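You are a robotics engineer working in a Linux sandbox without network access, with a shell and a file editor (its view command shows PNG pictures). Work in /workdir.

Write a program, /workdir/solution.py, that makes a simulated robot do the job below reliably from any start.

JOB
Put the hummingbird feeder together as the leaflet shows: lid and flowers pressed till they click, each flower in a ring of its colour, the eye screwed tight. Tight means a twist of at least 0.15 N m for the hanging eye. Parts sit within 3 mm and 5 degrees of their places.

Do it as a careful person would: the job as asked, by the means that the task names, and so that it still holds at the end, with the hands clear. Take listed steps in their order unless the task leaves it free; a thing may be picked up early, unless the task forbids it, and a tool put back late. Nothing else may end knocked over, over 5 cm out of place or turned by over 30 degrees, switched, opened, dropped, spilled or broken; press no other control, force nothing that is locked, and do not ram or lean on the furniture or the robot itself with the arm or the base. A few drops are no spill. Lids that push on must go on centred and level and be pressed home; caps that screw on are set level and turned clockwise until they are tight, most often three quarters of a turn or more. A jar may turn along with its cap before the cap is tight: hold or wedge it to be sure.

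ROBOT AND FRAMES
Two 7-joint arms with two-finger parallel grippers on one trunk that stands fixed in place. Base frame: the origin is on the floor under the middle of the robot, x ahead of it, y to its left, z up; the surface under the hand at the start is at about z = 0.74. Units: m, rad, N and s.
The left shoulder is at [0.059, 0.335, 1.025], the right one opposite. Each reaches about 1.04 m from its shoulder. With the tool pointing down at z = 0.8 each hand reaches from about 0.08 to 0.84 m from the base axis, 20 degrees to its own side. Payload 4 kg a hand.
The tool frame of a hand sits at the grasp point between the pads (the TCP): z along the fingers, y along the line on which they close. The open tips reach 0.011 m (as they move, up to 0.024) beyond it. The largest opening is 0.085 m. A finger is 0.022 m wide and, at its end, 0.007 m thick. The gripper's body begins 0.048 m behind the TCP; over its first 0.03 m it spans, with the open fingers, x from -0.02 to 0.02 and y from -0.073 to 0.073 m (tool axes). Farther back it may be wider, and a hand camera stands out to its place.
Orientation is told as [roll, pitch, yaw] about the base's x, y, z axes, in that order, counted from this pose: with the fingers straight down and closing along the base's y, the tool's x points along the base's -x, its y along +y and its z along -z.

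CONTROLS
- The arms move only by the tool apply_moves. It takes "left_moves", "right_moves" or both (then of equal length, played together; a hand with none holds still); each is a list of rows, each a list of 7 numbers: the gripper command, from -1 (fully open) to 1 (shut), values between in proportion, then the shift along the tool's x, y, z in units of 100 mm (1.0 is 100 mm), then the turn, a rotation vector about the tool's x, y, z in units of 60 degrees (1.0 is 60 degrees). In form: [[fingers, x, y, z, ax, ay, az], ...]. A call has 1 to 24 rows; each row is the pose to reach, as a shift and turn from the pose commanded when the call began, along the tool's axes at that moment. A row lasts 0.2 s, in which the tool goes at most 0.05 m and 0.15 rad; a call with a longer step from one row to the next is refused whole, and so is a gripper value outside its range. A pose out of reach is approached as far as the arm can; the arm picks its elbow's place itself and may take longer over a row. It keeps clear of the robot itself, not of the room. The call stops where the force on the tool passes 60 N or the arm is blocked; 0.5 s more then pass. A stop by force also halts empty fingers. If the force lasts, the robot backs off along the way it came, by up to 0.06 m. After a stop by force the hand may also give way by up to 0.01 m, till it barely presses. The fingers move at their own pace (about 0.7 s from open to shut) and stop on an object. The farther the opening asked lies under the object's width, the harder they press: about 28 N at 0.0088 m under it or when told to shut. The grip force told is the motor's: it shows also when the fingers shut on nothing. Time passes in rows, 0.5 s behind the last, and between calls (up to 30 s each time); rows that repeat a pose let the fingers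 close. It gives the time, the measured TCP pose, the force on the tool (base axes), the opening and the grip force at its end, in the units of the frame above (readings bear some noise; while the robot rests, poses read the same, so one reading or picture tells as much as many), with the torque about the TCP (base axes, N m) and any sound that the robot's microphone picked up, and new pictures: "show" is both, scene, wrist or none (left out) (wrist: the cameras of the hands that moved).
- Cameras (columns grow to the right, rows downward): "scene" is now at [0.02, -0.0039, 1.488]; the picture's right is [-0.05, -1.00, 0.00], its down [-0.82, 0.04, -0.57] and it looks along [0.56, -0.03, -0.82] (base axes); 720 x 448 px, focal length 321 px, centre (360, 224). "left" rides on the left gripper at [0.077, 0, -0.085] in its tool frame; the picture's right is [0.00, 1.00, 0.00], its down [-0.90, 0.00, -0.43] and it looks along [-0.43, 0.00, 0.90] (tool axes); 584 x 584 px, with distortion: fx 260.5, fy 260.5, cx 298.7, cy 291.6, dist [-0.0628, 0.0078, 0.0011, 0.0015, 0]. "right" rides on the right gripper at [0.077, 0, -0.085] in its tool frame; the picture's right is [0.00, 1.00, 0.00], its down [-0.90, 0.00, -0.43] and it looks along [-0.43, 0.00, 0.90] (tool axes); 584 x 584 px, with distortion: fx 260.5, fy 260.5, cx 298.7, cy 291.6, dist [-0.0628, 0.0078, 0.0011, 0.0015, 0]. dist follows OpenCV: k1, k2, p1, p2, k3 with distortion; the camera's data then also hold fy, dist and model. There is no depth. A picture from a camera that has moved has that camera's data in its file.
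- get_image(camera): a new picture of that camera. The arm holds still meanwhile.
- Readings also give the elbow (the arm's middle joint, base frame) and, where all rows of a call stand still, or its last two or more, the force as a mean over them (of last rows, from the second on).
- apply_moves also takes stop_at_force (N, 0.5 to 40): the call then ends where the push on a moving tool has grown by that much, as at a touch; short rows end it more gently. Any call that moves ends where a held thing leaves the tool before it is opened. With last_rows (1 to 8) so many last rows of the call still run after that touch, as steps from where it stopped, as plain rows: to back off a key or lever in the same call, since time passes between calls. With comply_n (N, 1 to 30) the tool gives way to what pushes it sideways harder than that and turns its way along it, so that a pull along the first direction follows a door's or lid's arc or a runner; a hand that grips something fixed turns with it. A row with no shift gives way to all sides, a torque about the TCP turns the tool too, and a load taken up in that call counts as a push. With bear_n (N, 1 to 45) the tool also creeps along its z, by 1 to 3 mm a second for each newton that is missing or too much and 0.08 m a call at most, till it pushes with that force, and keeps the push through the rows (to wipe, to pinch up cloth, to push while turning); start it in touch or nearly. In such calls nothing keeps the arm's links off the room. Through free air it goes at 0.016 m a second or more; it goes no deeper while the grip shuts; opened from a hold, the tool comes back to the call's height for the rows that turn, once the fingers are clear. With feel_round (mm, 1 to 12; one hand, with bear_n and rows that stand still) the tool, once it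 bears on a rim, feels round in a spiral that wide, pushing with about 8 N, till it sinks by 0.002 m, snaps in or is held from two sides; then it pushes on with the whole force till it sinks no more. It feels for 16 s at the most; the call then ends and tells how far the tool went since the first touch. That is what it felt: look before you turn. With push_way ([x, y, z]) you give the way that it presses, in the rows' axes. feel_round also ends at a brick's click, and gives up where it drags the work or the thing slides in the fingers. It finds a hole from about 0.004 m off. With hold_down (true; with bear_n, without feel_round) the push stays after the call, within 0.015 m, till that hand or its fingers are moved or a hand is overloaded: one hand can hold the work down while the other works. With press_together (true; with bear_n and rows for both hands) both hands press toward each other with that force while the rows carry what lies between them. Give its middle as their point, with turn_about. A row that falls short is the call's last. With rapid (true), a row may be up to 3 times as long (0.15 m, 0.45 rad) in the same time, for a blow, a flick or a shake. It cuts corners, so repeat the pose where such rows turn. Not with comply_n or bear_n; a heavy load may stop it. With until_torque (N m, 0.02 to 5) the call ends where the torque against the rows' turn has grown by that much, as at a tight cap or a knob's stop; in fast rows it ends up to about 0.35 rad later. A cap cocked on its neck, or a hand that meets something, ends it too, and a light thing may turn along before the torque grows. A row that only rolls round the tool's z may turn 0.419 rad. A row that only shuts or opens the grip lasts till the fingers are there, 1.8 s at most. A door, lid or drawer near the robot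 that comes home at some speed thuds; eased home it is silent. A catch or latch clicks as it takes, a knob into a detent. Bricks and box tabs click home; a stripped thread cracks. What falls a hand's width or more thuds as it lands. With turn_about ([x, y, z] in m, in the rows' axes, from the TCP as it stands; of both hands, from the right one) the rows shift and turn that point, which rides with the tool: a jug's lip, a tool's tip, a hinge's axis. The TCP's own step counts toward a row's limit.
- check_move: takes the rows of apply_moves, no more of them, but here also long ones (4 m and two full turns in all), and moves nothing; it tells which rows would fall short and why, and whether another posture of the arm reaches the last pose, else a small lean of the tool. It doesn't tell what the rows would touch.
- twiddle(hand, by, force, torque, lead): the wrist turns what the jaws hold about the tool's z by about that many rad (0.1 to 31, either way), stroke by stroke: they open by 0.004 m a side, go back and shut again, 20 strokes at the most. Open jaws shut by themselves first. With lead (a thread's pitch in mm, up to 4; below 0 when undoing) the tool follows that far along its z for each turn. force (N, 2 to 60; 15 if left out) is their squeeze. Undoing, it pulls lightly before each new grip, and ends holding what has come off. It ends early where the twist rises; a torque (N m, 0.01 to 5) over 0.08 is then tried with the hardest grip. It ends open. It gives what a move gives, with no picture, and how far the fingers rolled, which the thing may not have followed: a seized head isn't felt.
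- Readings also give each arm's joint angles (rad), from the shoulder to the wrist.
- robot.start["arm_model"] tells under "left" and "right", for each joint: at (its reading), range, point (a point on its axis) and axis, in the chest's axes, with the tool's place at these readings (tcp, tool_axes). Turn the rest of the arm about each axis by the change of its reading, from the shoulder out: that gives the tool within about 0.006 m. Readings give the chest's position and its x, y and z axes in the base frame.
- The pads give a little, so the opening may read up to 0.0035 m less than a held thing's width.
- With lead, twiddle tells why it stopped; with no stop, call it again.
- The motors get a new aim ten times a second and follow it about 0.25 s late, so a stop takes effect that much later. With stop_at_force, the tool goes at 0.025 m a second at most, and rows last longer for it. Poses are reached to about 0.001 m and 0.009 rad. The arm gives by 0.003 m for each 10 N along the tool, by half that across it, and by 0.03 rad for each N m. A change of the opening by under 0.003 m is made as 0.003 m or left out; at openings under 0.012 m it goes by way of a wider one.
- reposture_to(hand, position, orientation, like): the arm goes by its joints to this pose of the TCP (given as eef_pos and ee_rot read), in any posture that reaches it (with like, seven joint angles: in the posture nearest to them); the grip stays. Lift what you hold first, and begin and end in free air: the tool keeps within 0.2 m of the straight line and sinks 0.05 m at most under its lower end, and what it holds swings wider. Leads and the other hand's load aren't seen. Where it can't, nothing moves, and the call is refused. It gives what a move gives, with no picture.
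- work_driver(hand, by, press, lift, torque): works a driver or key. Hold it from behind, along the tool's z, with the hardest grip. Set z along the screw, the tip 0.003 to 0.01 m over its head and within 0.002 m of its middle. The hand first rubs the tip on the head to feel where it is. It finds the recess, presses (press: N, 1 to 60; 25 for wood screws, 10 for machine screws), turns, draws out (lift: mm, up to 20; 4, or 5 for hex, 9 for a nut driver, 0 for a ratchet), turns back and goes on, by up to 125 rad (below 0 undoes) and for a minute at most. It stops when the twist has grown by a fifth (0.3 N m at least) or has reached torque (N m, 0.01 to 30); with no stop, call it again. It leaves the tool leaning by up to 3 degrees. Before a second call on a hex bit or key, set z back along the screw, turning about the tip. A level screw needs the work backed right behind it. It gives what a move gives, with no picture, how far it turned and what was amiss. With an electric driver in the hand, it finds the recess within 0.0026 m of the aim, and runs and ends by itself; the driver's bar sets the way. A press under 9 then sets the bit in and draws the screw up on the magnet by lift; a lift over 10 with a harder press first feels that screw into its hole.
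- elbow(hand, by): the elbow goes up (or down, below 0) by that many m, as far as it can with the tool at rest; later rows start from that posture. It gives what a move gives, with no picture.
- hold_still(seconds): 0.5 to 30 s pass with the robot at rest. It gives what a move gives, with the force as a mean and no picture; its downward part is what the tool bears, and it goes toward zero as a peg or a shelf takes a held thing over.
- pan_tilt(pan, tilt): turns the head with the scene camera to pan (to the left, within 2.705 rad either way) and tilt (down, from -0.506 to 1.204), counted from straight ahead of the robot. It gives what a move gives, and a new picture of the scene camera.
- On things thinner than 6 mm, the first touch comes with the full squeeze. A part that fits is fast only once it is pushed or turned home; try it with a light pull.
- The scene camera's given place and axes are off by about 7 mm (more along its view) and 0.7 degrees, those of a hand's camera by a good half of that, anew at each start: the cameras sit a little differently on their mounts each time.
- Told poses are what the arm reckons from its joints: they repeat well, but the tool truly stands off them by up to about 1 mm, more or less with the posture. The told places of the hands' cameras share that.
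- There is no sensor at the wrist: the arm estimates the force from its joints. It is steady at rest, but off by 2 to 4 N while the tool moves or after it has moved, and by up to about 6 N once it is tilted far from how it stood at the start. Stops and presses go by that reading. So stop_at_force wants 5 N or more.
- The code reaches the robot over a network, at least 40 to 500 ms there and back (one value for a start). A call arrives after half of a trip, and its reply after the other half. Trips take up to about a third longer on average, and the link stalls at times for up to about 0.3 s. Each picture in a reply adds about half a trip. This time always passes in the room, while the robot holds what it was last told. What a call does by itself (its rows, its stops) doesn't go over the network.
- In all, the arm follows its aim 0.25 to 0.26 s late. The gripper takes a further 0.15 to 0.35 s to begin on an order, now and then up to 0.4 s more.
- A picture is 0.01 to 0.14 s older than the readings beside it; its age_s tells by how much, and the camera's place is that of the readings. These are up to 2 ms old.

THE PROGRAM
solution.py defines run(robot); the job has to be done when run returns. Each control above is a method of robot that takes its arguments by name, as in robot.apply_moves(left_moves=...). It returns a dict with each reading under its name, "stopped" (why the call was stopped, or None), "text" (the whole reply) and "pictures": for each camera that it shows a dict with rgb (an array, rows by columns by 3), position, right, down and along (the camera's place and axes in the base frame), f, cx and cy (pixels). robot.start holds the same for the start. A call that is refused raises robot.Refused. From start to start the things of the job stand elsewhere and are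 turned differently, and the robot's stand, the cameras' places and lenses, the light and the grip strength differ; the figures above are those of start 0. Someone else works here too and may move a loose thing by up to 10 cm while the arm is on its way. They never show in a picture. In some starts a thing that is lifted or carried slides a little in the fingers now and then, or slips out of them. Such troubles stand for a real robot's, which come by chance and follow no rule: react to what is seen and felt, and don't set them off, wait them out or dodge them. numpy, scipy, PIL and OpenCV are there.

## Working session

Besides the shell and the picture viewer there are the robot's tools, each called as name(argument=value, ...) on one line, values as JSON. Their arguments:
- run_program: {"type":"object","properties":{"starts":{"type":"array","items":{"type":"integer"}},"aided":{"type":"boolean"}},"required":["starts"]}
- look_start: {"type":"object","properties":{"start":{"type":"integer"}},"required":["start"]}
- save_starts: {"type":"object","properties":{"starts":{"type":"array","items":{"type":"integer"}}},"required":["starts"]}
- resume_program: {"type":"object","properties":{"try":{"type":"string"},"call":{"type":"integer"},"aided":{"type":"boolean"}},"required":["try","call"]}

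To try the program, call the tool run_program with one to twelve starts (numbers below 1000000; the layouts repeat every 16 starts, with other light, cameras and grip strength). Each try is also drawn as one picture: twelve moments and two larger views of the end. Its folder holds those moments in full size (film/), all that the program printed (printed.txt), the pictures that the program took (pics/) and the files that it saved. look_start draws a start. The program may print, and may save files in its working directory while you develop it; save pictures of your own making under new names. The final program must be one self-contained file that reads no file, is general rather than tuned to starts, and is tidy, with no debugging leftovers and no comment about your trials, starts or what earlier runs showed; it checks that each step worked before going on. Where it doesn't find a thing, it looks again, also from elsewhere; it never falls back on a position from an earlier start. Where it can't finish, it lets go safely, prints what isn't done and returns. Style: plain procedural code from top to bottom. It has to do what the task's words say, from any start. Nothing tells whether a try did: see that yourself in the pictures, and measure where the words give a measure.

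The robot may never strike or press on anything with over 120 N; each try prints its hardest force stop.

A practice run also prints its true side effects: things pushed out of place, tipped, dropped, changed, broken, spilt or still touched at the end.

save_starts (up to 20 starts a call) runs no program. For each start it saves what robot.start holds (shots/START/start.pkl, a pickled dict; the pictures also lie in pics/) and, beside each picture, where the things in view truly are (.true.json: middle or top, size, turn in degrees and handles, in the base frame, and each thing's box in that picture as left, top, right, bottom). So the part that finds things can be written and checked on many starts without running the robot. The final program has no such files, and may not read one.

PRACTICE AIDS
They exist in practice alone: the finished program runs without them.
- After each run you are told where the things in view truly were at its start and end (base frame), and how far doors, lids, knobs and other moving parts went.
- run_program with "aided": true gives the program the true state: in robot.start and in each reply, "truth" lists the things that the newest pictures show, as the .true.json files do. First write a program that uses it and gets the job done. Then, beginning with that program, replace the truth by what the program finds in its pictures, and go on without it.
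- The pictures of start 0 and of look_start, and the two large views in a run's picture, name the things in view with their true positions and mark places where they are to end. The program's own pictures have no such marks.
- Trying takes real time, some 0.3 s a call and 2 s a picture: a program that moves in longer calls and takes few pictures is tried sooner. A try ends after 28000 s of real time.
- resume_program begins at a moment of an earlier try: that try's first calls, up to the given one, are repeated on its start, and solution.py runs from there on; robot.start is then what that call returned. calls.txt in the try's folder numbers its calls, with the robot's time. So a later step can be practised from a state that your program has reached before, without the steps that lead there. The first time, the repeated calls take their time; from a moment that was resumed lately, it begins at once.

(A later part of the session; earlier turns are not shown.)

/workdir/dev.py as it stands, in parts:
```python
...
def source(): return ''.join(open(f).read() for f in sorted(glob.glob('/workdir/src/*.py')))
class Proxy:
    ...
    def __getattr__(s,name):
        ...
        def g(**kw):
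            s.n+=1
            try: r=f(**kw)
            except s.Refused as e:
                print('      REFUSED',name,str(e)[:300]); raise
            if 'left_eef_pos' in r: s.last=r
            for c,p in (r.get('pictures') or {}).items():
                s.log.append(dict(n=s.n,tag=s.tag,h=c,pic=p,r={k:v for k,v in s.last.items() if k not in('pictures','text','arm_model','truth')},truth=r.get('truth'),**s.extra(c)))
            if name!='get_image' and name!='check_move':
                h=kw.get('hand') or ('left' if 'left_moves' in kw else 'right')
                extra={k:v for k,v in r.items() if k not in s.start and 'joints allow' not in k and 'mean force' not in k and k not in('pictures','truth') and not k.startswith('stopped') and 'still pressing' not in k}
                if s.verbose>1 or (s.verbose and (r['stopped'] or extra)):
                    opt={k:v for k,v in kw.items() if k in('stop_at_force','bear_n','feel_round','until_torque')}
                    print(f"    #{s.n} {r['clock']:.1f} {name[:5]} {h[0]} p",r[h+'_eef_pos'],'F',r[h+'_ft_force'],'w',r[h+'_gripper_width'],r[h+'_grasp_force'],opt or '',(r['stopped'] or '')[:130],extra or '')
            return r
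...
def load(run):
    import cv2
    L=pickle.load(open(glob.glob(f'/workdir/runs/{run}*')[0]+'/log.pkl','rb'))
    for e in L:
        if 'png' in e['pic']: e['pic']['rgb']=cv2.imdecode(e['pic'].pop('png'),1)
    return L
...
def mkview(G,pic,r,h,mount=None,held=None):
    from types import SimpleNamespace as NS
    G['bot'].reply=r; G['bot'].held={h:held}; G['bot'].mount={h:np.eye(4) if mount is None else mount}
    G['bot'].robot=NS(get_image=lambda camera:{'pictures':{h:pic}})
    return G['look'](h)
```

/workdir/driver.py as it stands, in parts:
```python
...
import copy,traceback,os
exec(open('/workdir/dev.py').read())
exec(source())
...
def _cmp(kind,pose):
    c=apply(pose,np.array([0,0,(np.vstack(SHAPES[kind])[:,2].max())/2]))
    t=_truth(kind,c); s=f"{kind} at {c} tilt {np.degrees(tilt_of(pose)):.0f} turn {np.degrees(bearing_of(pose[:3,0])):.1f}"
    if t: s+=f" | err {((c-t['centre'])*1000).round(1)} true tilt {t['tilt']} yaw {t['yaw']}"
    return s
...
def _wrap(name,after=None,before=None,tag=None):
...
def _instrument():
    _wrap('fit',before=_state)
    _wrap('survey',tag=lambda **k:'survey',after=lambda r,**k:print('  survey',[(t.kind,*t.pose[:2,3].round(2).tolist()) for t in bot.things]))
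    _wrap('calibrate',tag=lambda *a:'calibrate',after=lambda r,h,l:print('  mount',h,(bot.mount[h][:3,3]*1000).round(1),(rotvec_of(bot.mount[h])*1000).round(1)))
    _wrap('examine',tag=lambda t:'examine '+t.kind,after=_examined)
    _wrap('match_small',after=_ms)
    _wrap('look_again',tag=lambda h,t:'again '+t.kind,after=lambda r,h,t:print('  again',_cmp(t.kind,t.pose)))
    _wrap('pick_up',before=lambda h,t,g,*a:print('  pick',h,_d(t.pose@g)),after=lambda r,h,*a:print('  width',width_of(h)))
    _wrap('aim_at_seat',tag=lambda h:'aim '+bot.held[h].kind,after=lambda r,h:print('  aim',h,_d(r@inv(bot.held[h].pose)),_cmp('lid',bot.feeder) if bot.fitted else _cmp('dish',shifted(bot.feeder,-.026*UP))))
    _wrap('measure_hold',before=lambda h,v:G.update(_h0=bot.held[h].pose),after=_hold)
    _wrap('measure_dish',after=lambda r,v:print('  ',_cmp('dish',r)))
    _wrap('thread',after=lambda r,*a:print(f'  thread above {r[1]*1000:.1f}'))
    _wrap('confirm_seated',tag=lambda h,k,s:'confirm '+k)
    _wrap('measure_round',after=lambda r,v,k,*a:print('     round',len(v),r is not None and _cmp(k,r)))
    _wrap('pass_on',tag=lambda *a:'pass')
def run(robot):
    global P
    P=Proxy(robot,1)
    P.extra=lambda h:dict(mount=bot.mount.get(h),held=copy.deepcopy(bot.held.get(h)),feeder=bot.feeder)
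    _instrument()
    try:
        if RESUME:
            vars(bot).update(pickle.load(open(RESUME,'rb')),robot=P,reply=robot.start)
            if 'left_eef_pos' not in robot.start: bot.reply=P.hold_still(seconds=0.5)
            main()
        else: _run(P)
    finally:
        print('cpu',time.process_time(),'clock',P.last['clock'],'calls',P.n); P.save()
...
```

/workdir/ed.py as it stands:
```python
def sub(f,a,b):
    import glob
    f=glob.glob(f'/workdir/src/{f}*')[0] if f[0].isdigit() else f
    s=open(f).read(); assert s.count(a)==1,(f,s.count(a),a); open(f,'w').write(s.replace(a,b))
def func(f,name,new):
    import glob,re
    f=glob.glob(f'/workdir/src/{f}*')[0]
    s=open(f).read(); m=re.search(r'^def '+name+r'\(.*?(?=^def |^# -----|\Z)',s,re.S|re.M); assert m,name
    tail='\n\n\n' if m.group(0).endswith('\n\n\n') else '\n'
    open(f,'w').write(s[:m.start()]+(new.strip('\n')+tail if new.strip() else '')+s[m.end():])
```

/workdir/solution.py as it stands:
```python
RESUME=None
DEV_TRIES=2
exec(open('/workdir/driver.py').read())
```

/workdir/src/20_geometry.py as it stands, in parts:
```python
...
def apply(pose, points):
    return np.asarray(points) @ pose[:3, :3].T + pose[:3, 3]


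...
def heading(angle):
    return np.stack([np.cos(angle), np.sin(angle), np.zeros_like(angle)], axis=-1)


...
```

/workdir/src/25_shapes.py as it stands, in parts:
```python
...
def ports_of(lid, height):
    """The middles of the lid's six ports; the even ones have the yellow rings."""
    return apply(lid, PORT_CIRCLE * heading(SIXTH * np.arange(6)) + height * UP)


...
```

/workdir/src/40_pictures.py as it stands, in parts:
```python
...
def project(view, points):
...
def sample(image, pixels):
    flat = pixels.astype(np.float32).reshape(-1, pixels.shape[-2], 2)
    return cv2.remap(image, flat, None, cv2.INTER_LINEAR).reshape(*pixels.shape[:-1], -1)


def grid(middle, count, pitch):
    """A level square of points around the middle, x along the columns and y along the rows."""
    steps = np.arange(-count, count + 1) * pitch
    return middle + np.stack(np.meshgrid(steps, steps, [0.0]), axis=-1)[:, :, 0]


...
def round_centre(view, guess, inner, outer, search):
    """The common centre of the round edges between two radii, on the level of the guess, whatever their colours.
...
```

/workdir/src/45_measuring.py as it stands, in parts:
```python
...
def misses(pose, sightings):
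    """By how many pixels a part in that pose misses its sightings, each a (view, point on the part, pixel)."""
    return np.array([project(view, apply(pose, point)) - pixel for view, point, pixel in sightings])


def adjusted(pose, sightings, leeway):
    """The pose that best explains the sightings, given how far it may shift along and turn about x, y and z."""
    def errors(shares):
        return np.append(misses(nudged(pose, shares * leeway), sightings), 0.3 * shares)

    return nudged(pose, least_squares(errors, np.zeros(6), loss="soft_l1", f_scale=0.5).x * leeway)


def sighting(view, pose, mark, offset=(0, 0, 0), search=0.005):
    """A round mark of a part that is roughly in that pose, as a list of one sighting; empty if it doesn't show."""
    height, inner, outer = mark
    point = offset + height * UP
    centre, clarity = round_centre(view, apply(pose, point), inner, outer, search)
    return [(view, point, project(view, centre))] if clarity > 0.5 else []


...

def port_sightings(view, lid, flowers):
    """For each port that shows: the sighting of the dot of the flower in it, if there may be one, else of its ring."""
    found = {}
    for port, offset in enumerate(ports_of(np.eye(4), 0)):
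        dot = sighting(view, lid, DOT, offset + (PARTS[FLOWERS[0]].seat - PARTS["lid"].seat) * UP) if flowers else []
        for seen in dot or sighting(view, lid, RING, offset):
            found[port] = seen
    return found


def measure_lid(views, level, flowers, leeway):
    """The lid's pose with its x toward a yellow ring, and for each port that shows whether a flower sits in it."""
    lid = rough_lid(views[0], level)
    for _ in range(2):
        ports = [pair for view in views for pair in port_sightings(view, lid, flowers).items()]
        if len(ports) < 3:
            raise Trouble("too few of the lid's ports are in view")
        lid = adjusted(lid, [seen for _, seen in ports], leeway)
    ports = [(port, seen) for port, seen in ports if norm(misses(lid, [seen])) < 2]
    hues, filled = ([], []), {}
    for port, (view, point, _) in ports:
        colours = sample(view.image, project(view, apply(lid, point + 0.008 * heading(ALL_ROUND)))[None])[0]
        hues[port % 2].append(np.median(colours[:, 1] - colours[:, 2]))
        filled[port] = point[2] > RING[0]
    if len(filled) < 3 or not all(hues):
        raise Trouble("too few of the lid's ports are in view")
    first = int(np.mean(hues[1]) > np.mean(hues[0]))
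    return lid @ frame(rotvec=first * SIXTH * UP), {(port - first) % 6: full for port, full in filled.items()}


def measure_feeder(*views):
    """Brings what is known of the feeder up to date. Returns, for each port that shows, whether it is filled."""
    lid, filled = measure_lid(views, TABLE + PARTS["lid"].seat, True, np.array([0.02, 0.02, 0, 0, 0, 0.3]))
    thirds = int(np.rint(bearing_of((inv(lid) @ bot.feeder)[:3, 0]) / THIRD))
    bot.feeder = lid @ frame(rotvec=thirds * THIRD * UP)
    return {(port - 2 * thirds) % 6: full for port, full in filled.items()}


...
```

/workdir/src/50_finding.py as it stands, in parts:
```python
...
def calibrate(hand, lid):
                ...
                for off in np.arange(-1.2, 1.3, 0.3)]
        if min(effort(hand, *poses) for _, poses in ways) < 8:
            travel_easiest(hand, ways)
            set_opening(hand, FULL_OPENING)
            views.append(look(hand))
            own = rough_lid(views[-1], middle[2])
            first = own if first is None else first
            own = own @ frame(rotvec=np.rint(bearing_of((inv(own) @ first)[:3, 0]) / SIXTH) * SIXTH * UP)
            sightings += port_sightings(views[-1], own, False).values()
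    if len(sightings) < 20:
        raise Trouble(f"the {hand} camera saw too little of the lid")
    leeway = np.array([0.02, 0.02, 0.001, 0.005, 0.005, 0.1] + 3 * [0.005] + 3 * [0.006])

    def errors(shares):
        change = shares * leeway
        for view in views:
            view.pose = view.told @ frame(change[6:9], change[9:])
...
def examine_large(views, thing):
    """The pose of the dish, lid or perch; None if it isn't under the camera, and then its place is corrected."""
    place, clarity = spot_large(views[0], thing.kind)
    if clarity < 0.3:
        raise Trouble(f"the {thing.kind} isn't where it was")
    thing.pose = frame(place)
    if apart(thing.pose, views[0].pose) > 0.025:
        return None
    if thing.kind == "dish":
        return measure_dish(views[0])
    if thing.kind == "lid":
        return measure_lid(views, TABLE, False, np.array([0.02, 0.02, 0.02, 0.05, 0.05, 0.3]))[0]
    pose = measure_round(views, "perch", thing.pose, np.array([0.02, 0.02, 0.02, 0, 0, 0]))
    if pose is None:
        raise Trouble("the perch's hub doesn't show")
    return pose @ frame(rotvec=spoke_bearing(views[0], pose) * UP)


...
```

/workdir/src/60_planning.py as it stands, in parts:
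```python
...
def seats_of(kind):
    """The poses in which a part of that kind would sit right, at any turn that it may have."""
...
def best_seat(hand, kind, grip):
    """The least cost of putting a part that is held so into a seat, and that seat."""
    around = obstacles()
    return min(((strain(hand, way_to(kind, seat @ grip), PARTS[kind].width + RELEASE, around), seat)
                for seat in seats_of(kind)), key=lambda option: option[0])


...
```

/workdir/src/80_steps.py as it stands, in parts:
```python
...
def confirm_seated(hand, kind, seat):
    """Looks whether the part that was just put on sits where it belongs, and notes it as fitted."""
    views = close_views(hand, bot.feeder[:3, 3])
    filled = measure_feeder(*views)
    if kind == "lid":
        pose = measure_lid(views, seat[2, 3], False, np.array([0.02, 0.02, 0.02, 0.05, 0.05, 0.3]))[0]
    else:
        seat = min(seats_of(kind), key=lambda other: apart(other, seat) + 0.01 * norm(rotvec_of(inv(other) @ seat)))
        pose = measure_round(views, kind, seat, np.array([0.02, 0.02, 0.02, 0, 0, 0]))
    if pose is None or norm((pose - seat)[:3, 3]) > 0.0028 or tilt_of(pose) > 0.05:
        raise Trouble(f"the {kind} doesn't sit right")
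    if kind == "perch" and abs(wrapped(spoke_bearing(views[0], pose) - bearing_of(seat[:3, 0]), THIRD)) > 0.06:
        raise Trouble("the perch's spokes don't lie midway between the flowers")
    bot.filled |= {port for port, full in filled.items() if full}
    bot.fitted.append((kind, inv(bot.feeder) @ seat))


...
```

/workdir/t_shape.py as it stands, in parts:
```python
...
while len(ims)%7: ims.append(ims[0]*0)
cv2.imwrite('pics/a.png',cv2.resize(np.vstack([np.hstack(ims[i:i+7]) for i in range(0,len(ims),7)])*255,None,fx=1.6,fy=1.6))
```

```bash
cd /workdir && sed -n '90,97p' runs/024*/calls.txt; python - <<'E'
from ed import *
sub('/workdir/dev.py',"print('      REFUSED',name,str(e)[:300]); raise","s.n-=1; print('      REFUSED',name,str(e)[:300],{k:np.round(v,2).tolist() for k,v in kw.items() if k in('position','like')},s.last.get(str(kw.get('hand'))+'_joint angles')); raise")
sub('/workdir/dev.py',"(r['stopped'] or '')[:130]","(r['stopped'] or '').replace('the force on the tool changed by as much as was asked','FORCE').split('; the commanded')[0][:130]")
sub('/workdir/driver.py',"    P=Proxy(robot,1)\n","    P=Proxy(robot,globals().get('VERBOSE',1)); P.n=globals().get('CALL',0)\n")
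E
cat > res.sh <<'E'
#!/bin/bash
# res.sh RUN STATE CALL [extra]
if [ "$1" = none ]; then printf "RESUME=None\n$2\nexec(open('/workdir/driver.py').read())\n" > /workdir/solution.py
else printf "RESUME='$(ls -d /workdir/runs/$1*)/state_$2.pkl'\nCALL=${3:-$2}\n$4\nexec(open('/workdir/driver.py').read())\n" > /workdir/solution.py; fi
cat /workdir/solution.py
E
chmod +x res.sh; ./res.sh 024 95 94 "DEV_TRIES=2"
```

```text
90 243.8 s apply_moves
91 245.7 s apply_moves
92 246.1 s get_image
93 248.3 s apply_moves
94 248.6 s get_image
95 250.9 s apply_moves
96 256.7 s reposture_to
97 258.0 s apply_moves
RESUME='/workdir/runs/024_start0/state_95.pkl'
CALL=94
DEV_TRIES=2
exec(open('/workdir/driver.py').read())
```

resume_program(try="024_start0", call=94, aided=true)

```text
start 0: the program crashed; ended at 449 s after 90 calls; force stops 0; side effects: none; picture: runs/025_start0/film.png
truly, at the start (base frame, m): feeder dish middle [0.507, 0.003, 0.8], turned -112.0 degrees; perch ring middle [0.556, -0.292, 0.746], turned -13.0 degrees; spacer tube middle [0.72, 0.039, 0.757], turned -150.0 degrees; ant moat middle [0.758, -0.244, 0.752], turned 132.0 degrees; red feeder lid middle [0.423, 0.205, 0.752], turned -12.0 degrees; yellow feeder flower middle [0.707, -0.045, 0.752], turned -5.0 degrees; white feeder flower middle [0.62, 0.186, 0.752], turned -42.0 degrees; yellow feeder flower middle [0.652, -0.054, 0.752], turned 109.0 degrees; white feeder flower middle [0.57, 0.258, 0.752], turned 76.0 degrees; yellow feeder flower middle [0.659, 0.313, 0.752], turned 57.0 degrees; white feeder flower middle [0.742, -0.16, 0.752], turned -108.0 degrees; hanging eye middle [0.501, -0.127, 0.749], turned -176.0 degrees; flower rack middle [0.71, 0.17, 0.748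], turned -90.0 degrees; thumb nut middle [0.6, -0.5, 0.747], turned -90.0 degrees; leaflet middle [0.929, -0.04, 0.873], turned -90.0 degrees
truly, at the end (base frame, m): feeder dish middle [0.508, 0.002, 0.8], turned -112.0 degrees; perch ring middle [0.556, -0.292, 0.746], turned -13.0 degrees; spacer tube middle [0.72, 0.039, 0.757], turned -150.0 degrees; ant moat middle [0.758, -0.244, 0.752], turned 132.0 degrees; red feeder lid middle [0.508, 0.002, 0.778], turned 120.0 degrees; yellow feeder flower middle [0.707, -0.045, 0.752], turned -5.0 degrees; white feeder flower middle [0.62, 0.186, 0.752], turned -42.0 degrees; yellow feeder flower middle [0.36, 0.001, 0.752], turned -117.0 degrees; white feeder flower middle [0.57, 0.258, 0.752], turned 76.0 degrees; yellow feeder flower middle [0.659, 0.313, 0.752], turned 57.0 degrees; white feeder flower middle [0.742, -0.16, 0.752], turned -108.0 degrees; hanging eye middle [0.501, -0.127, 0.749], turned -176.0 degrees; leaflet middle [0.929, -0.04, 0.873], turned -90.0 degrees; flower rack middle [0.71, 0.17, 0.748], turned -90.0 degrees
ower at [ 0.6525 -0.0549  0.7529] tilt 0 turn 0.0 | err [ 0.5 -0.9  0.9] true tilt 0 yaw 109.0
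     match yellow flower 1.012 tilt 0 z 0.7404
     round 2 white flower at [ 0.6525 -0.0549  0.753 ] tilt 0 turn 0.0 | err [-89.5 105.1   1. ] true tilt 0 yaw -108.0
     match white flower 0.943 tilt 0 z 0.7405
     match eye 0.860 tilt 0 z 0.7400
  examine True yellow flower at [ 0.6525 -0.0549  0.7525] tilt 0 turn 0.0 | err [ 0.5 -0.9  0.5] true tilt 0 yaw 109.0
  pick right b0 l20
  again yellow flower at [ 0.6523 -0.0546  0.7525] tilt 0 turn 0.0 | err [ 0.3 -0.6  0.5] true tilt 0 yaw 109.0
  width 0.026
  held yellow flower at [ 0.49   -0.0603  0.8918] tilt 0 turn 74.7 | err [ 0.  -1.3  0.8] true tilt 1 yaw -177.0 moved [ 0.3 -1.9  0. ]
While fitting the yellow flower: no seat is free for the yellow flower.
    #153 371.2 apply r p [0.3625, -0.0032, 0.7816] F [0.1, -0.7, 1.1] w 0.026 28.2 {'stop_at_force': 6} stopped in row 12 (right hand): FORCE 
== #156 t=376 yellow flower
  survey [('perch', 0.56, -0.29), ('eye', 0.5, -0.13), ('spacer', 0.5, -0.44), ('white flower', 0.74, -0.16), ('moat', 0.76, -0.25), ('white flower', 0.62, 0.19), ('yellow flower', 0.71, -0.05), ('spacer', 0.71, 0.04), ('yellow flower', 0.66, 0.31), ('white flower', 0.57, 0.25), ('spacer', 0.5, 0.47), ('spacer', 0.42, 0.47), ('yellow flower', 0.36, -0.0), ('spacer', 0.51, -0.19)]
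     round 2 yellow flower at [ 0.7071 -0.046   0.7541] tilt 0 turn 0.0 | err [ 0.1 -1.   2.1] true tilt 0 yaw -5.0
     match yellow flower 1.017 tilt 0 z 0.7416
     round 2 white flower at [ 0.7071 -0.0461  0.754 ] tilt 0 turn 0.0 | err [-34.9 113.9   2. ] true tilt 0 yaw -108.0
     match white flower 0.947 tilt 0 z 0.7415
     match eye 0.864 tilt 0 z 0.7540
  examine True yellow flower at [ 0.7071 -0.046   0.7525] tilt 0 turn 0.0 | err [ 0.1 -1.   0.5] true tilt 0 yaw -5.0
cpu 10.239159438 clock 448.3 calls 184
Traceback (most recent call last):
  File "<string>", line 62, in run
  File "<string>", line 67, in main
  File "<string>", line 1448, in attempt
  File "<string>", line 24, in g
  File "<string>", line 1424, in fit
  File "<string>", line 1296, in fetch
  File "<string>", line 1040, in seat_costs
  File "<string>", line 1033, in best_seat
ValueError: min() iterable argument is empty
```

```bash
cd /workdir && cat > t_ports.py <<'E'
import sys
exec(open('dev.py').read()); exec(source())
G=globals(); L=load(sys.argv[1]); ims=[]
for i,e in enumerate(L):
    if e['tag'].startswith(('aim','confirm')) and e['tag']!='aim lid':
        v=mkview(G,e['pic'],e['r'],e['h'],e['mount'],e['held']); lid=e['feeder']
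        try: lid2,filled=measure_lid([v],TABLE+.026,True,np.array([0.02, 0.02, 0, 0, 0, 0.3]))
        except Trouble as t: lid2,filled=lid,t
        s=''
        for p,o in enumerate(ports_of(np.eye(4),0)):
            d=round_centre(v,apply(lid2,o+(DOT[0]-.0015)*UP),*DOT[1:],.005)[1]; r=round_centre(v,apply(lid2,o+RING[0]*UP),*RING[1:],.005)[1]
            s+=f' {d:.2f}/{r:.2f}'
        print(i,e['tag'],s,filled)
        ims.append(cv2.remap(e['pic']['rgb'],project(v,grid(lid2[:3,3]+.011*UP,170,.0005)).astype(np.float32),None,cv2.INTER_CUBIC)[...,::-1].copy())
        cv2.putText(ims[-1],f"{i} {e['tag']}",(2,14),0,0.5,(255,255,0),1)
n=4; ims=ims[:16]
while len(ims)%n: ims.append(ims[0]*0)
cv2.imwrite('pics/a.png',np.vstack([np.hstack(ims[i:i+n]) for i in range(0,len(ims),n)]))
E
python t_ports.py 024; python t_ports.py 025
```

```text
20 confirm lid  0.89/0.92 0.83/0.92 0.81/0.85 0.87/0.93 0.89/0.92 0.90/0.95 {0: np.True_, 1: np.True_, 3: np.True_, 4: np.True_, 5: np.True_}
21 confirm lid  0.75/0.92 0.70/0.96 0.66/0.94 0.66/0.94 0.66/0.85 0.80/0.91 too few of the lid's ports are in view
11 aim yellow flower  0.85/0.96 0.90/0.98 0.87/0.97 0.90/0.97 0.67/0.96 0.78/0.96 {0: np.True_, 2: np.True_, 3: np.True_, 4: np.True_}
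```

View /workdir/pics/a.png

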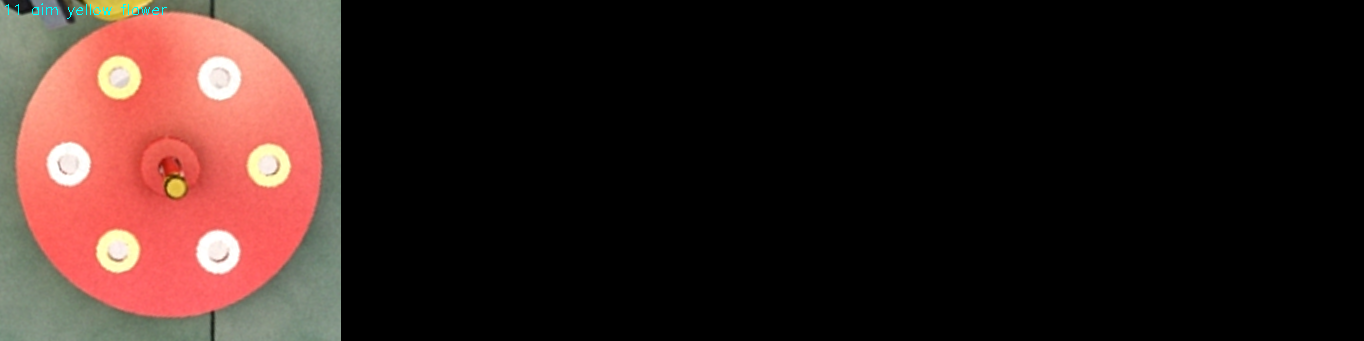

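```bash
cd /workdir && python - <<'E'
from ed import *
func('45','port_sightings','''
def is_filled(view, top):
    """Whether a flower's head lies round that point: it is bright farther out than a ring of the lid is."""
    circles = top + np.array([0.0075, 0.0115, 0.02])[:, None, None] * heading(ALL_ROUND)
    inner, edge, outer = sample(view.image, project(view, circles))[..., 1]
    return np.mean(edge > (np.percentile(inner, 80) + np.percentile(outer, 30)) / 2) > 0.56


def port_sightings(view, lid):
    """For each port that shows: the sighting of the dot of the flower in it, or of its ring if it is empty."""
    found = {}
    for port, offset in enumerate(ports_of(np.eye(4), 0)):
        foot = offset + (FLOWER["seat"] - PARTS["lid"].seat) * UP
        filled = is_filled(view, apply(lid, foot + DOT[0] * UP))
        for seen in sighting(view, lid, DOT, foot) if filled else sighting(view, lid, RING, offset):
            found[port] = seen
    return found
''')
sub('45','def measure_lid(views, level, flowers, leeway)','def measure_lid(views, level, leeway)')
sub('45','port_sightings(view, lid, flowers)','port_sightings(view, lid)')
sub('45','.seat, True, np','.seat, np')
sub('50','port_sightings(views[-1], own, False)','port_sightings(views[-1], own)')
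sub('50','measure_lid(views, TABLE, False,','measure_lid(views, TABLE,')
sub('80','measure_lid(views, seat[2, 3], False,','measure_lid(views, seat[2, 3],')
sub('/workdir/t_ports.py','.026,True,','.026,')
sub('/workdir/t_ports.py',"s+=f' {d:.2f}/{r:.2f}'","""top=apply(lid2,o+.02*UP);inner, edge, outer = sample(v.image, project(v, top + np.array([0.0075, 0.0115, 0.02])[:, None, None] * heading(ALL_ROUND)))[..., 1]
            s+=f' {d:.2f}/{r:.2f}/{np.mean(edge > (np.percentile(inner, 80) + np.percentile(outer, 30)) / 2):.2f}'""")
sub('/workdir/t_ports.py',"s,filled)","s,filled if isinstance(filled,Exception) else {k:int(v) for k,v in filled.items()})")
sub('/workdir/driver.py',"    _wrap('measure_round',after=lambda r,v,k,*a:print('     round',len(v),r is not None and _cmp(k,r)))\n","    _wrap('measure_round',after=lambda r,v,k,*a:P.tag.startswith('confirm') and print('     round',len(v),r is not None and _cmp(k,r)))\n")
E
python t_ports.py 024; python t_ports.py 025; sed -n '120,130p' runs/025*/calls.txt; cut -c1-200 runs/025*/printed.txt | head
```

```text
20 confirm lid  0.89/0.92/0.38 0.84/0.92/0.38 0.81/0.85/0.38 0.87/0.93/0.38 0.89/0.92/0.38 0.91/0.95/0.38 {0: 0, 1: 0, 2: 0, 3: 0, 4: 0, 5: 0}
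21 confirm lid  0.76/0.92/0.29 0.70/0.96/0.25 0.66/0.94/0.21 0.67/0.94/0.17 0.66/0.86/0.12 0.81/0.91/0.21 {0: 0, 1: 0, 2: 0, 3: 0, 4: 0, 5: 0}
11 aim yellow flower  0.86/0.96/0.29 0.90/0.98/0.33 0.81/0.97/0.29 0.87/0.97/0.25 0.67/0.96/0.00 0.78/0.96/0.00 {0: 0, 1: 0, 2: 0, 3: 0, 4: 0, 5: 0}
120 305.0 s reposture_to
121 306.4 s apply_moves
122 306.7 s get_image
123 308.5 s apply_moves
124 311.1 s reposture_to
125 312.8 s apply_moves
126 313.1 s get_image
127 315.2 s apply_moves
128 323.1 s reposture_to
129 324.7 s apply_moves
130 325.0 s get_image
== #94 t=249 yellow flower
  mount right [ 0.6 -0.7  2.1] [-2.   2.1  3.4]
     round 2 yellow flower at [ 0.6525 -0.0549  0.7529] tilt 0 turn 0.0 | err [ 0.5 -0.9  0.9] true tilt 0 yaw 109.0
     match yellow flower 1.012 tilt 0 z 0.7404
     round 2 white flower at [ 0.6525 -0.0549  0.753 ] tilt 0 turn 0.0 | err [-89.5 105.1   1. ] true tilt 0 yaw -108.0
     match white flower 0.943 tilt 0 z 0.7405
     match eye 0.860 tilt 0 z 0.7400
  examine True yellow flower at [ 0.6525 -0.0549  0.7525] tilt 0 turn 0.0 | err [ 0.5 -0.9  0.5] true tilt 0 yaw 109.0
  pick right b0 l20
  again yellow flower at [ 0.6523 -0.0546  0.7525] tilt 0 turn 0.0 | err [ 0.3 -0.6  0.5] true tilt 0 yaw 109.0
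```

```bash
cd /workdir && python - <<'E'
from ed import *
sub('60','for seat in seats_of(kind)), key=lambda option: option[0])','for seat in seats_of(kind)), key=lambda option: option[0], default=(np.inf, None))')
E
./res.sh 024 95 94 "DEV_TRIES=2"
```

```text
RESUME='/workdir/runs/024_start0/state_95.pkl'
CALL=94
DEV_TRIES=2
exec(open('/workdir/driver.py').read())
```

resume_program(try="024_start0", call=94, aided=true)

```text
start 0: the program ran to its end; ended at 654 s after 186 calls; force stops 0; side effects: none; picture: runs/026_start0/film.png
truly, at the start (base frame, m): feeder dish middle [0.507, 0.003, 0.8], turned -112.0 degrees; perch ring middle [0.556, -0.292, 0.746], turned -13.0 degrees; spacer tube middle [0.72, 0.039, 0.757], turned -150.0 degrees; ant moat middle [0.758, -0.244, 0.752], turned 132.0 degrees; red feeder lid middle [0.423, 0.205, 0.752], turned -12.0 degrees; yellow feeder flower middle [0.707, -0.045, 0.752], turned -5.0 degrees; white feeder flower middle [0.62, 0.186, 0.752], turned -42.0 degrees; yellow feeder flower middle [0.652, -0.054, 0.752], turned 109.0 degrees; white feeder flower middle [0.57, 0.258, 0.752], turned 76.0 degrees; yellow feeder flower middle [0.659, 0.313, 0.752], turned 57.0 degrees; white feeder flower middle [0.742, -0.16, 0.752], turned -108.0 degrees; hanging eye middle [0.501, -0.127, 0.749], turned -176.0 degrees; flower rack middle [0.71, 0.17, 0.748], turned -90.0 degrees; thumb nut middle [0.6, -0.5, 0.747], turned -90.0 degrees; leaflet middle [0.929, -0.04, 0.873], turned -90.0 degrees
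truly, at the end (base frame, m): feeder dish middle [0.508, 0.003, 0.8], turned -113.0 degrees; perch ring middle [0.556, -0.292, 0.746], turned -13.0 degrees; spacer tube middle [0.72, 0.039, 0.757], turned -150.0 degrees; ant moat middle [0.758, -0.244, 0.752], turned 132.0 degrees; red feeder lid middle [0.508, 0.003, 0.778], turned 120.0 degrees; yellow feeder flower middle [0.483, 0.047, 0.777], turned -64.0 degrees; white feeder flower middle [0.62, 0.186, 0.752], turned -42.0 degrees; yellow feeder flower middle [0.483, -0.04, 0.777], turned -176.0 degrees; white feeder flower middle [0.57, 0.258, 0.752], turned 76.0 degrees; yellow feeder flower middle [0.36, 0.0, 0.752], turned -139.0 degrees; white feeder flower middle [0.742, -0.16, 0.752], turned -108.0 degrees; hanging eye middle [0.501, -0.127, 0.749], turned -176.0 degrees; lamp crown middle [0.5, -0.525, 0.776], turned -90.0 degrees; thumb nut middle [0.6, -0.5, 0.747], turned -90.0 degrees

  held yellow flower at [0.4899 0.0666 0.8918] tilt 0 turn -60.0 | err [-1.1  0.6  0.8] true tilt 1 yaw -64.0 moved [-0.3  0.9  0. ]
  aim left b-75 l20 lid at [0.5065 0.004  0.778 ] tilt 0 turn -0.1 | err [-1.5  1.   0. ] true tilt 0 yaw 120.0
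    #190 451.1 apply l p [0.4806, 0.0516, 0.8068] F [-2.1, 0.0, 2.7] w 0.0257 27.6 {'stop_at_force': 7} stopped in row 6 (left hand): FORCE 
  thread above 1.7
    #191 452.7 apply l p [0.4806, 0.052, 0.8052] F [-2.3, 0.6, 1.5] w 0.0257 28.0 {'stop_at_force': 18} stopped in row 4 (left hand): FORCE {'heard': 'snap'}
     round 2 yellow flower at [0.4817 0.0474 0.7786] tilt 0 turn -60.1 | err [-1.3  0.4  1.6] true tilt 0 yaw -64.0
The yellow flower is in place.
== #200 t=466 yellow flower
     match yellow flower 1.003 tilt 0 z 0.7404
     match white flower 0.950 tilt 0 z 0.7403
     match eye 0.866 tilt 0 z 0.7531
  examine True yellow flower at [0.658  0.3126 0.7525] tilt 0 turn 0.0 | err [-1.  -0.4  0.5] true tilt 0 yaw 57.0
  pick left b45 l38
  again yellow flower at [0.658  0.3126 0.7525] tilt 0 turn 0.0 | err [-1.  -0.4  0.5] true tilt 0 yaw 57.0
  width 0.0257
While fitting the yellow flower: the left hand can't reach the seat of the yellow flower.
      REFUSED reposture_to it found no way there; nothing moved {'position': [0.37, 0.01, 1.0], 'like': [0.09, 0.7, -0.66, 1.37, -0.23, 1.46, 1.99]} [-0.068, 0.607, -0.668, 1.545, 1.148, 1.175, -1.792]
    #226 529.5 apply l p [0.3689, 0.0056, 0.7806] F [0.0, -0.2, 4.7] w 0.0257 27.4 {'stop_at_force': 6} stopped in row 12 (left hand): FORCE 
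== #229 t=535 yellow flower
  survey [('perch', 0.56, -0.29), ('eye', 0.5, -0.13), ('spacer', 0.5, -0.44), ('white flower', 0.74, -0.16), ('moat', 0.76, -0.25), ('white flower', 0.62, 0.19), ('spacer', 0.71, 0.04), ('white flower', 0.57, 0.25), ('yellow flower', 0.36, -0.0)]
     match yellow flower 1.005 tilt 0 z 0.7411
     match white flower 0.938 tilt 0 z 0.7409
     match eye 0.863 tilt 0 z 0.7502
  examine True yellow flower at [0.3594 0.001  0.7525] tilt 0 turn 0.0 | err [-1.6  1.   0.5] true tilt 0 yaw -138.0
  pick left b-135 l20
  again yellow flower at [0.3589 0.0008 0.7525] tilt 0 turn 0.0 | err [-2.1  0.8  0.5] true tilt 0 yaw -138.0
  width 0.026
While fitting the yellow flower: the left hand can't reach the seat of the yellow flower.
    #274 640.9 apply l p [0.3631, 0.0028, 0.7811] F [0.3, -0.1, 2.2] w 0.026 28.0 {'stop_at_force': 6} stopped in row 12 (left hand): FORCE 
cpu 17.990040785 clock 653.7 calls 279
```

```bash
cd /workdir && cut -c1-250 runs/026*/printed.txt | head -34; python t_ports.py 026
```

```text
== #94 t=249 yellow flower
  mount right [ 1.1 -1.   2.1] [-3.3  0.5  3. ]
     match yellow flower 1.014 tilt 0 z 0.7407
     match white flower 0.951 tilt 0 z 0.7407
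     match eye 0.856 tilt 0 z 0.7400
  examine True yellow flower at [ 0.6524 -0.0549  0.7525] tilt 0 turn 0.0 | err [ 0.4 -0.9  0.5] true tilt 0 yaw 109.0
  pick right b0 l20
  again yellow flower at [ 0.6523 -0.0545  0.7525] tilt 0 turn 0.0 | err [ 0.3 -0.5  0.5] true tilt 0 yaw 109.0
  width 0.026
  held yellow flower at [ 0.4903 -0.0599  0.8907] tilt 0 turn 74.7 | err [ 0.3 -0.9 -0.3] true tilt 1 yaw -177.0 moved [ 0.8 -1.6  0. ]
  aim right b75 l20 lid at [0.5078 0.0019 0.778 ] tilt 0 turn 0.4 | err [-0.2 -0.1  0. ] true tilt 0 yaw 120.0
    #153 371.3 apply r p [0.4811, -0.0451, 0.8065] F [0.4, -0.2, 1.0] w 0.026 27.8 {'stop_at_force': 7} stopped in row 6 (right hand): FORCE 
  thread above 1.2
    #154 372.9 apply r p [0.4808, -0.0458, 0.8053] F [-0.8, -0.6, 0.2] w 0.026 28.0 {'stop_at_force': 18} stopped in row 4 (right hand): FORCE {'heard': 'snap'}
     round 2 yellow flower at [ 0.4828 -0.0407  0.7774] tilt 0 turn 75.0 | err [-0.2 -0.7  0.4] true tilt 0 yaw -176.0
The yellow flower is in place.
== #163 t=387 yellow flower
     match yellow flower 1.018 tilt 0 z 0.7411
     match white flower 0.952 tilt 0 z 0.7410
     match eye 0.861 tilt 0 z 0.7540
  examine True yellow flower at [ 0.7074 -0.0458  0.7525] tilt 0 turn 0.0 | err [ 0.4 -0.8  0.5] true tilt 0 yaw -5.0
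  pick left b-15 l20
  again yellow flower at [ 0.7061 -0.0447  0.7525] tilt 0 turn 0.0 | err [-0.9  0.3  0.5] true tilt 0 yaw -5.0
  width 0.0257
  held yellow flower at [0.4899 0.0666 0.8918] tilt 0 turn -60.0 | err [-1.1  0.6  0.8] true tilt 1 yaw -64.0 moved [-0.3  0.9  0. ]
  aim left b-75 l20 lid at [0.5065 0.004  0.778 ] tilt 0 turn -0.1 | err [-1.5  1.   0. ] true tilt 0 yaw 120.0
    #190 451.1 apply l p [0.4806, 0.0516, 0.8068] F [-2.1, 0.0, 2.7] w 0.0257 27.6 {'stop_at_force': 7} stopped in row 6 (left hand): FORCE 
  thread above 1.7
    #191 452.7 apply l p [0.4806, 0.052, 0.8052] F [-2.3, 0.6, 1.5] w 0.0257 28.0 {'stop_at_force': 18} stopped in row 4 (left hand): FORCE {'heard': 'snap'}
     round 2 yellow flower at [0.4817 0.0474 0.7786] tilt 0 turn -60.1 | err [-1.3  0.4  1.6] true tilt 0 yaw -64.0
The yellow flower is in place.
== #200 t=466 yellow flower
     match yellow flower 1.003 tilt 0 z 0.7404
     match white flower 0.950 tilt 0 z 0.7403
11 aim yellow flower  0.85/0.96/0.29 0.89/0.98/0.33 0.86/0.97/0.29 0.92/0.97/0.25 0.62/0.96/0.00 0.80/0.96/0.04 {0: 0, 1: 0, 2: 0, 3: 0, 4: 0, 5: 0}
12 confirm yellow flower  0.92/0.97/0.33 0.94/0.97/0.38 0.93/0.97/0.38 0.91/0.97/0.38 0.98/0.49/1.00 0.86/0.97/0.33 {0: 0, 1: 0, 2: 0, 3: 0, 4: 1, 5: 0}
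13 confirm yellow flower  0.80/0.95/0.21 0.83/0.97/0.21 0.82/0.96/0.21 0.93/0.96/0.29 0.98/0.49/0.96 0.88/0.96/0.25 {0: 0, 1: 0, 2: 0, 3: 0, 4: 1, 5: 0}
17 aim yellow flower  0.78/0.93/0.29 0.76/0.96/0.12 0.64/0.94/0.00 0.77/0.93/0.21 0.97/0.37/0.83 0.87/0.92/0.33 {0: 0, 1: 0, 2: 0, 3: 0, 4: 1, 5: 0}
18 confirm yellow flower  0.88/0.91/0.38 0.82/0.90/0.38 0.95/0.46/0.83 0.84/0.91/0.38 0.96/0.57/0.62 0.87/0.94/0.38 {0: 0, 1: 0, 2: 1, 3: 0, 4: 1, 5: 0}
19 confirm yellow flower  0.75/0.91/0.25 0.67/0.95/0.25 0.96/0.47/1.00 0.71/0.92/0.21 0.95/0.36/0.88 0.73/0.88/0.21 {0: 0, 1: 0, 2: 1, 3: 0, 4: 1, 5: 0}
```

View /workdir/pics/a.png

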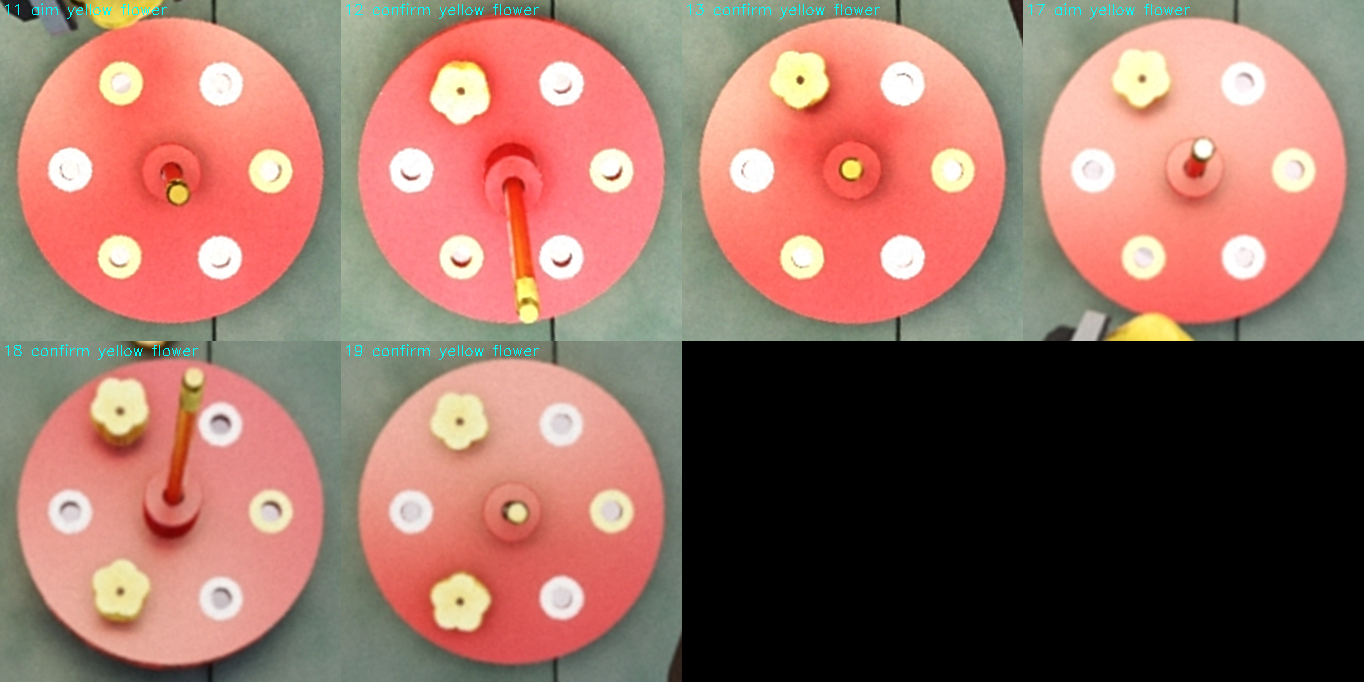

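```bash
cd /workdir && python - <<'E'
from ed import *
import pickle,glob
f=glob.glob('runs/026*/state_200.pkl')[0]; s=pickle.load(open(f,'rb')); print(s['filled']); s['filled']={2,4}; pickle.dump(s,open(f,'wb'))
func('45','is_filled','''
def is_covered(view, top):
    """Whether a flower's head seems to lie round that point: it is bright farther out than a ring of the lid is."""
    circles = top + np.array([0.0075, 0.011, 0.02])[:, None, None] * heading(ALL_ROUND)
    inner, edge, outer = sample(view.image, project(view, circles))[..., 1]
    return np.mean(edge > (np.percentile(inner, 80) + np.percentile(outer, 30)) / 2) > 0.5
''')
func('45','sighting','''
def sighting(view, pose, mark, offset=(0, 0, 0), search=0.005):
    """A round mark of a part that is roughly in that pose, and how clearly it shows."""
    height, inner, outer = mark
    point = offset + height * UP
    centre, clarity = round_centre(view, apply(pose, point), inner, outer, search)
    return (view, point, project(view, centre)), clarity
''')
func('45','port_sightings','''
def port_sightings(view, lid):
    """For each port that shows: the sighting of its ring, or of the dot of the flower that sits in it."""
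    found = {}
    for port, offset in enumerate(ports_of(np.eye(4), 0)):
        foot = offset + (FLOWER["seat"] - PARTS["lid"].seat) * UP
        seen, clarity = sighting(view, lid, RING, offset)
        if clarity < 0.8 and is_covered(view, apply(lid, foot + DOT[0] * UP)):
            seen, clarity = sighting(view, lid, DOT, foot)
        if clarity > 0.68:
            found[port] = seen
    return found
''')
func('45','measure_round','''
def measure_round(views, kind, pose, leeway):
    """The pose of an upright part from the round edges on its top; None if they don't show in every view."""
    seen, clarities = zip(*(sighting(view, pose, PARTS[kind].mark, search=0.008) for view in views))
    pose = adjusted(pose, seen, leeway)
    return pose if min(clarities) > 0.5 and np.abs(misses(pose, seen)).max() < 2.5 else None
''')
E
python t_ports.py 026; ./res.sh 026 200 200 "DEV_TRIES=2"
```

```text
{0, 1, 2, 3, 4, 5}
11 aim yellow flower  0.85/0.96/0.29 0.89/0.98/0.33 0.86/0.97/0.29 0.92/0.97/0.25 0.62/0.96/0.00 0.80/0.96/0.04 {0: 0, 1: 0, 2: 0, 3: 0, 4: 0, 5: 0}
12 confirm yellow flower  0.92/0.97/0.33 0.94/0.97/0.38 0.93/0.97/0.38 0.91/0.97/0.38 0.98/0.49/1.00 0.86/0.97/0.33 {0: 0, 1: 0, 2: 0, 3: 0, 4: 1, 5: 0}
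13 confirm yellow flower  0.80/0.95/0.21 0.83/0.97/0.21 0.82/0.96/0.21 0.93/0.96/0.29 0.98/0.49/0.96 0.88/0.96/0.25 {0: 0, 1: 0, 2: 0, 3: 0, 4: 1, 5: 0}
17 aim yellow flower  0.78/0.93/0.29 0.76/0.96/0.12 0.64/0.94/0.00 0.77/0.93/0.21 0.97/0.37/0.83 0.87/0.92/0.33 {0: 0, 1: 0, 2: 0, 3: 0, 4: 1, 5: 0}
18 confirm yellow flower  0.88/0.91/0.38 0.82/0.90/0.38 0.95/0.46/0.83 0.84/0.91/0.38 0.96/0.57/0.62 0.87/0.94/0.38 {0: 0, 1: 0, 2: 1, 3: 0, 4: 1, 5: 0}
19 confirm yellow flower  0.75/0.91/0.25 0.67/0.95/0.25 0.96/0.47/1.00 0.71/0.92/0.21 0.95/0.36/0.88 0.73/0.88/0.21 {0: 0, 1: 0, 2: 1, 3: 0, 4: 1, 5: 0}
RESUME='/workdir/runs/026_start0/state_200.pkl'
CALL=200
DEV_TRIES=2
exec(open('/workdir/driver.py').read())
```

resume_program(try="026_start0", call=200, aided=true)

```text
start 0: the program ran to its end; ended at 1274 s after 353 calls; force stops 0; side effects: none; picture: runs/027_start0/film.png
truly, at the start (base frame, m): feeder dish middle [0.507, 0.003, 0.8], turned -112.0 degrees; perch ring middle [0.556, -0.292, 0.746], turned -13.0 degrees; spacer tube middle [0.72, 0.039, 0.757], turned -150.0 degrees; ant moat middle [0.758, -0.244, 0.752], turned 132.0 degrees; red feeder lid middle [0.423, 0.205, 0.752], turned -12.0 degrees; yellow feeder flower middle [0.707, -0.045, 0.752], turned -5.0 degrees; white feeder flower middle [0.62, 0.186, 0.752], turned -42.0 degrees; yellow feeder flower middle [0.652, -0.054, 0.752], turned 109.0 degrees; white feeder flower middle [0.57, 0.258, 0.752], turned 76.0 degrees; yellow feeder flower middle [0.659, 0.313, 0.752], turned 57.0 degrees; white feeder flower middle [0.742, -0.16, 0.752], turned -108.0 degrees; hanging eye middle [0.501, -0.127, 0.749], turned -176.0 degrees; flower rack middle [0.71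, 0.17, 0.748], turned -90.0 degrees; thumb nut middle [0.6, -0.5, 0.747], turned -90.0 degrees; leaflet middle [0.929, -0.04, 0.873], turned -90.0 degrees
truly, at the end (base frame, m): feeder dish middle [0.511, 0.003, 0.8], turned -114.0 degrees; perch ring middle [0.512, 0.003, 0.782], turned -1.0 degrees; spacer tube middle [0.511, 0.003, 0.808], turned -147.0 degrees; ant moat middle [0.758, -0.244, 0.752], turned 132.0 degrees; red feeder lid middle [0.511, 0.003, 0.778], turned 119.0 degrees; yellow feeder flower middle [0.487, 0.047, 0.777], turned -66.0 degrees; white feeder flower middle [0.461, 0.005, 0.777], turned -43.0 degrees; yellow feeder flower middle [0.485, -0.039, 0.777], turned -178.0 degrees; white feeder flower middle [0.537, 0.046, 0.777], turned 44.0 degrees; yellow feeder flower middle [0.561, 0.002, 0.777], turned 55.0 degrees; white feeder flower middle [0.535, -0.041, 0.777], turned 11.0 degrees; hanging eye middle [0.501, -0.127, 0.749], turned -176.0 degrees; lamp crown middle [0.5, -0.525, 0.776], turned -90.0 degrees; thumb nut middle [0.6, -0.5, 0.747], turned -90.0 degrees
-31 l38 lid at [0.511  0.0029 0.778 ] tilt 0 turn -1.5 | err [ 1.  -0.1  0. ] true tilt 0 yaw 119.0
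    #388 869.6 apply r p [0.5033, 0.0082, 0.803] F [-0.1, 0.3, -1.5] w 0.0387 27.6 {'stop_at_force': 7} stopped in row 6 (right hand): FORCE 
  thread above -0.3
     round 2 perch at [0.5112 0.0027 0.7837] tilt 0 turn 28.5 | err [-0.8 -0.3  1.7] true tilt 0 yaw -1.0
The perch is in place.
== #397 t=891 spacer
     match spacer 0.905 tilt 0 z 0.7405
  examine True spacer at [0.7186 0.0391 0.7575] tilt 0 turn 0.0 | err [-1.4  0.1  0.5] true tilt 0 yaw -150.0
  pick left b15 l38
  again spacer at [0.7182 0.0396 0.7575] tilt 0 turn 0.0 | err [-1.8  0.6  0.5] true tilt 0 yaw -150.0
  width 0.017
  held spacer at [ 0.4096 -0.0208  0.8952] tilt 0 turn -1.4 | err [-1.4  1.2  0.2] true tilt 1 yaw -147.0 moved [0.6 1.  0. ]
  aim left b13 l38 lid at [0.5091 0.004  0.778 ] tilt 0 turn -1.7 | err [-0.9  1.   0. ] true tilt 0 yaw 119.0
  thread above 0.1
     round 2 spacer at [0.5098 0.0043 0.8104] tilt 0 turn -1.6 | err [-1.2  1.3  2.4] true tilt 0 yaw -147.0
While fitting the spacer: the spacer doesn't sit right.
== #437 t=976 spacer
  survey [('eye', 0.5, -0.13), ('spacer', 0.5, -0.44), ('moat', 0.76, -0.25)]
     match spacer 0.534 tilt 90 z 0.7400
  examine False spacer at [ 0.4969 -0.4397  0.7575] tilt 0 turn 0.0 | err [ -14.1 -442.7  -50.5] true tilt 0 yaw -147.0
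  survey [('eye', 0.5, -0.13), ('spacer', 0.42, -0.01), ('spacer', 0.5, -0.44), ('spacer', 0.59, 0.06), ('moat', 0.76, -0.25), ('spacer', 0.5, 0.47)]
     match spacer 0.160 tilt 90 z 0.7659
  examine False spacer at [ 0.4206 -0.0058  0.7575] tilt 0 turn 0.0 | err [-90.4  -8.8 -50.5] true tilt 0 yaw -147.0
     match spacer 0.216 tilt 90 z 0.7634
  examine False spacer at [0.5882 0.0635 0.7575] tilt 0 turn 0.0 | err [ 77.2  60.5 -50.5] true tilt 0 yaw -147.0
     match spacer 0.151 tilt 90 z 0.7810
  examine False spacer at [0.5031 0.4697 0.7575] tilt 0 turn 0.0 | err [ -7.9 466.7 -50.5] true tilt 0 yaw -147.0
  survey [('eye', 0.5, -0.13), ('spacer', 0.52, 0.11), ('spacer', 0.47, 0.1), ('moat', 0.76, -0.25)]
     match spacer 0.375 tilt 90 z 0.7652
  examine False spacer at [0.5203 0.1113 0.7575] tilt 0 turn 0.0 | err [  9.3 108.3 -50.5] true tilt 0 yaw -147.0
     match spacer 0.375 tilt 90 z 0.7592
  examine False spacer at [0.4723 0.1033 0.7575] tilt 0 turn 0.0 | err [-38.7 100.3 -50.5] true tilt 0 yaw -147.0
While fitting the spacer: no spacer is to be seen.
cpu 30.054157453 clock 1273.6 calls 553
```

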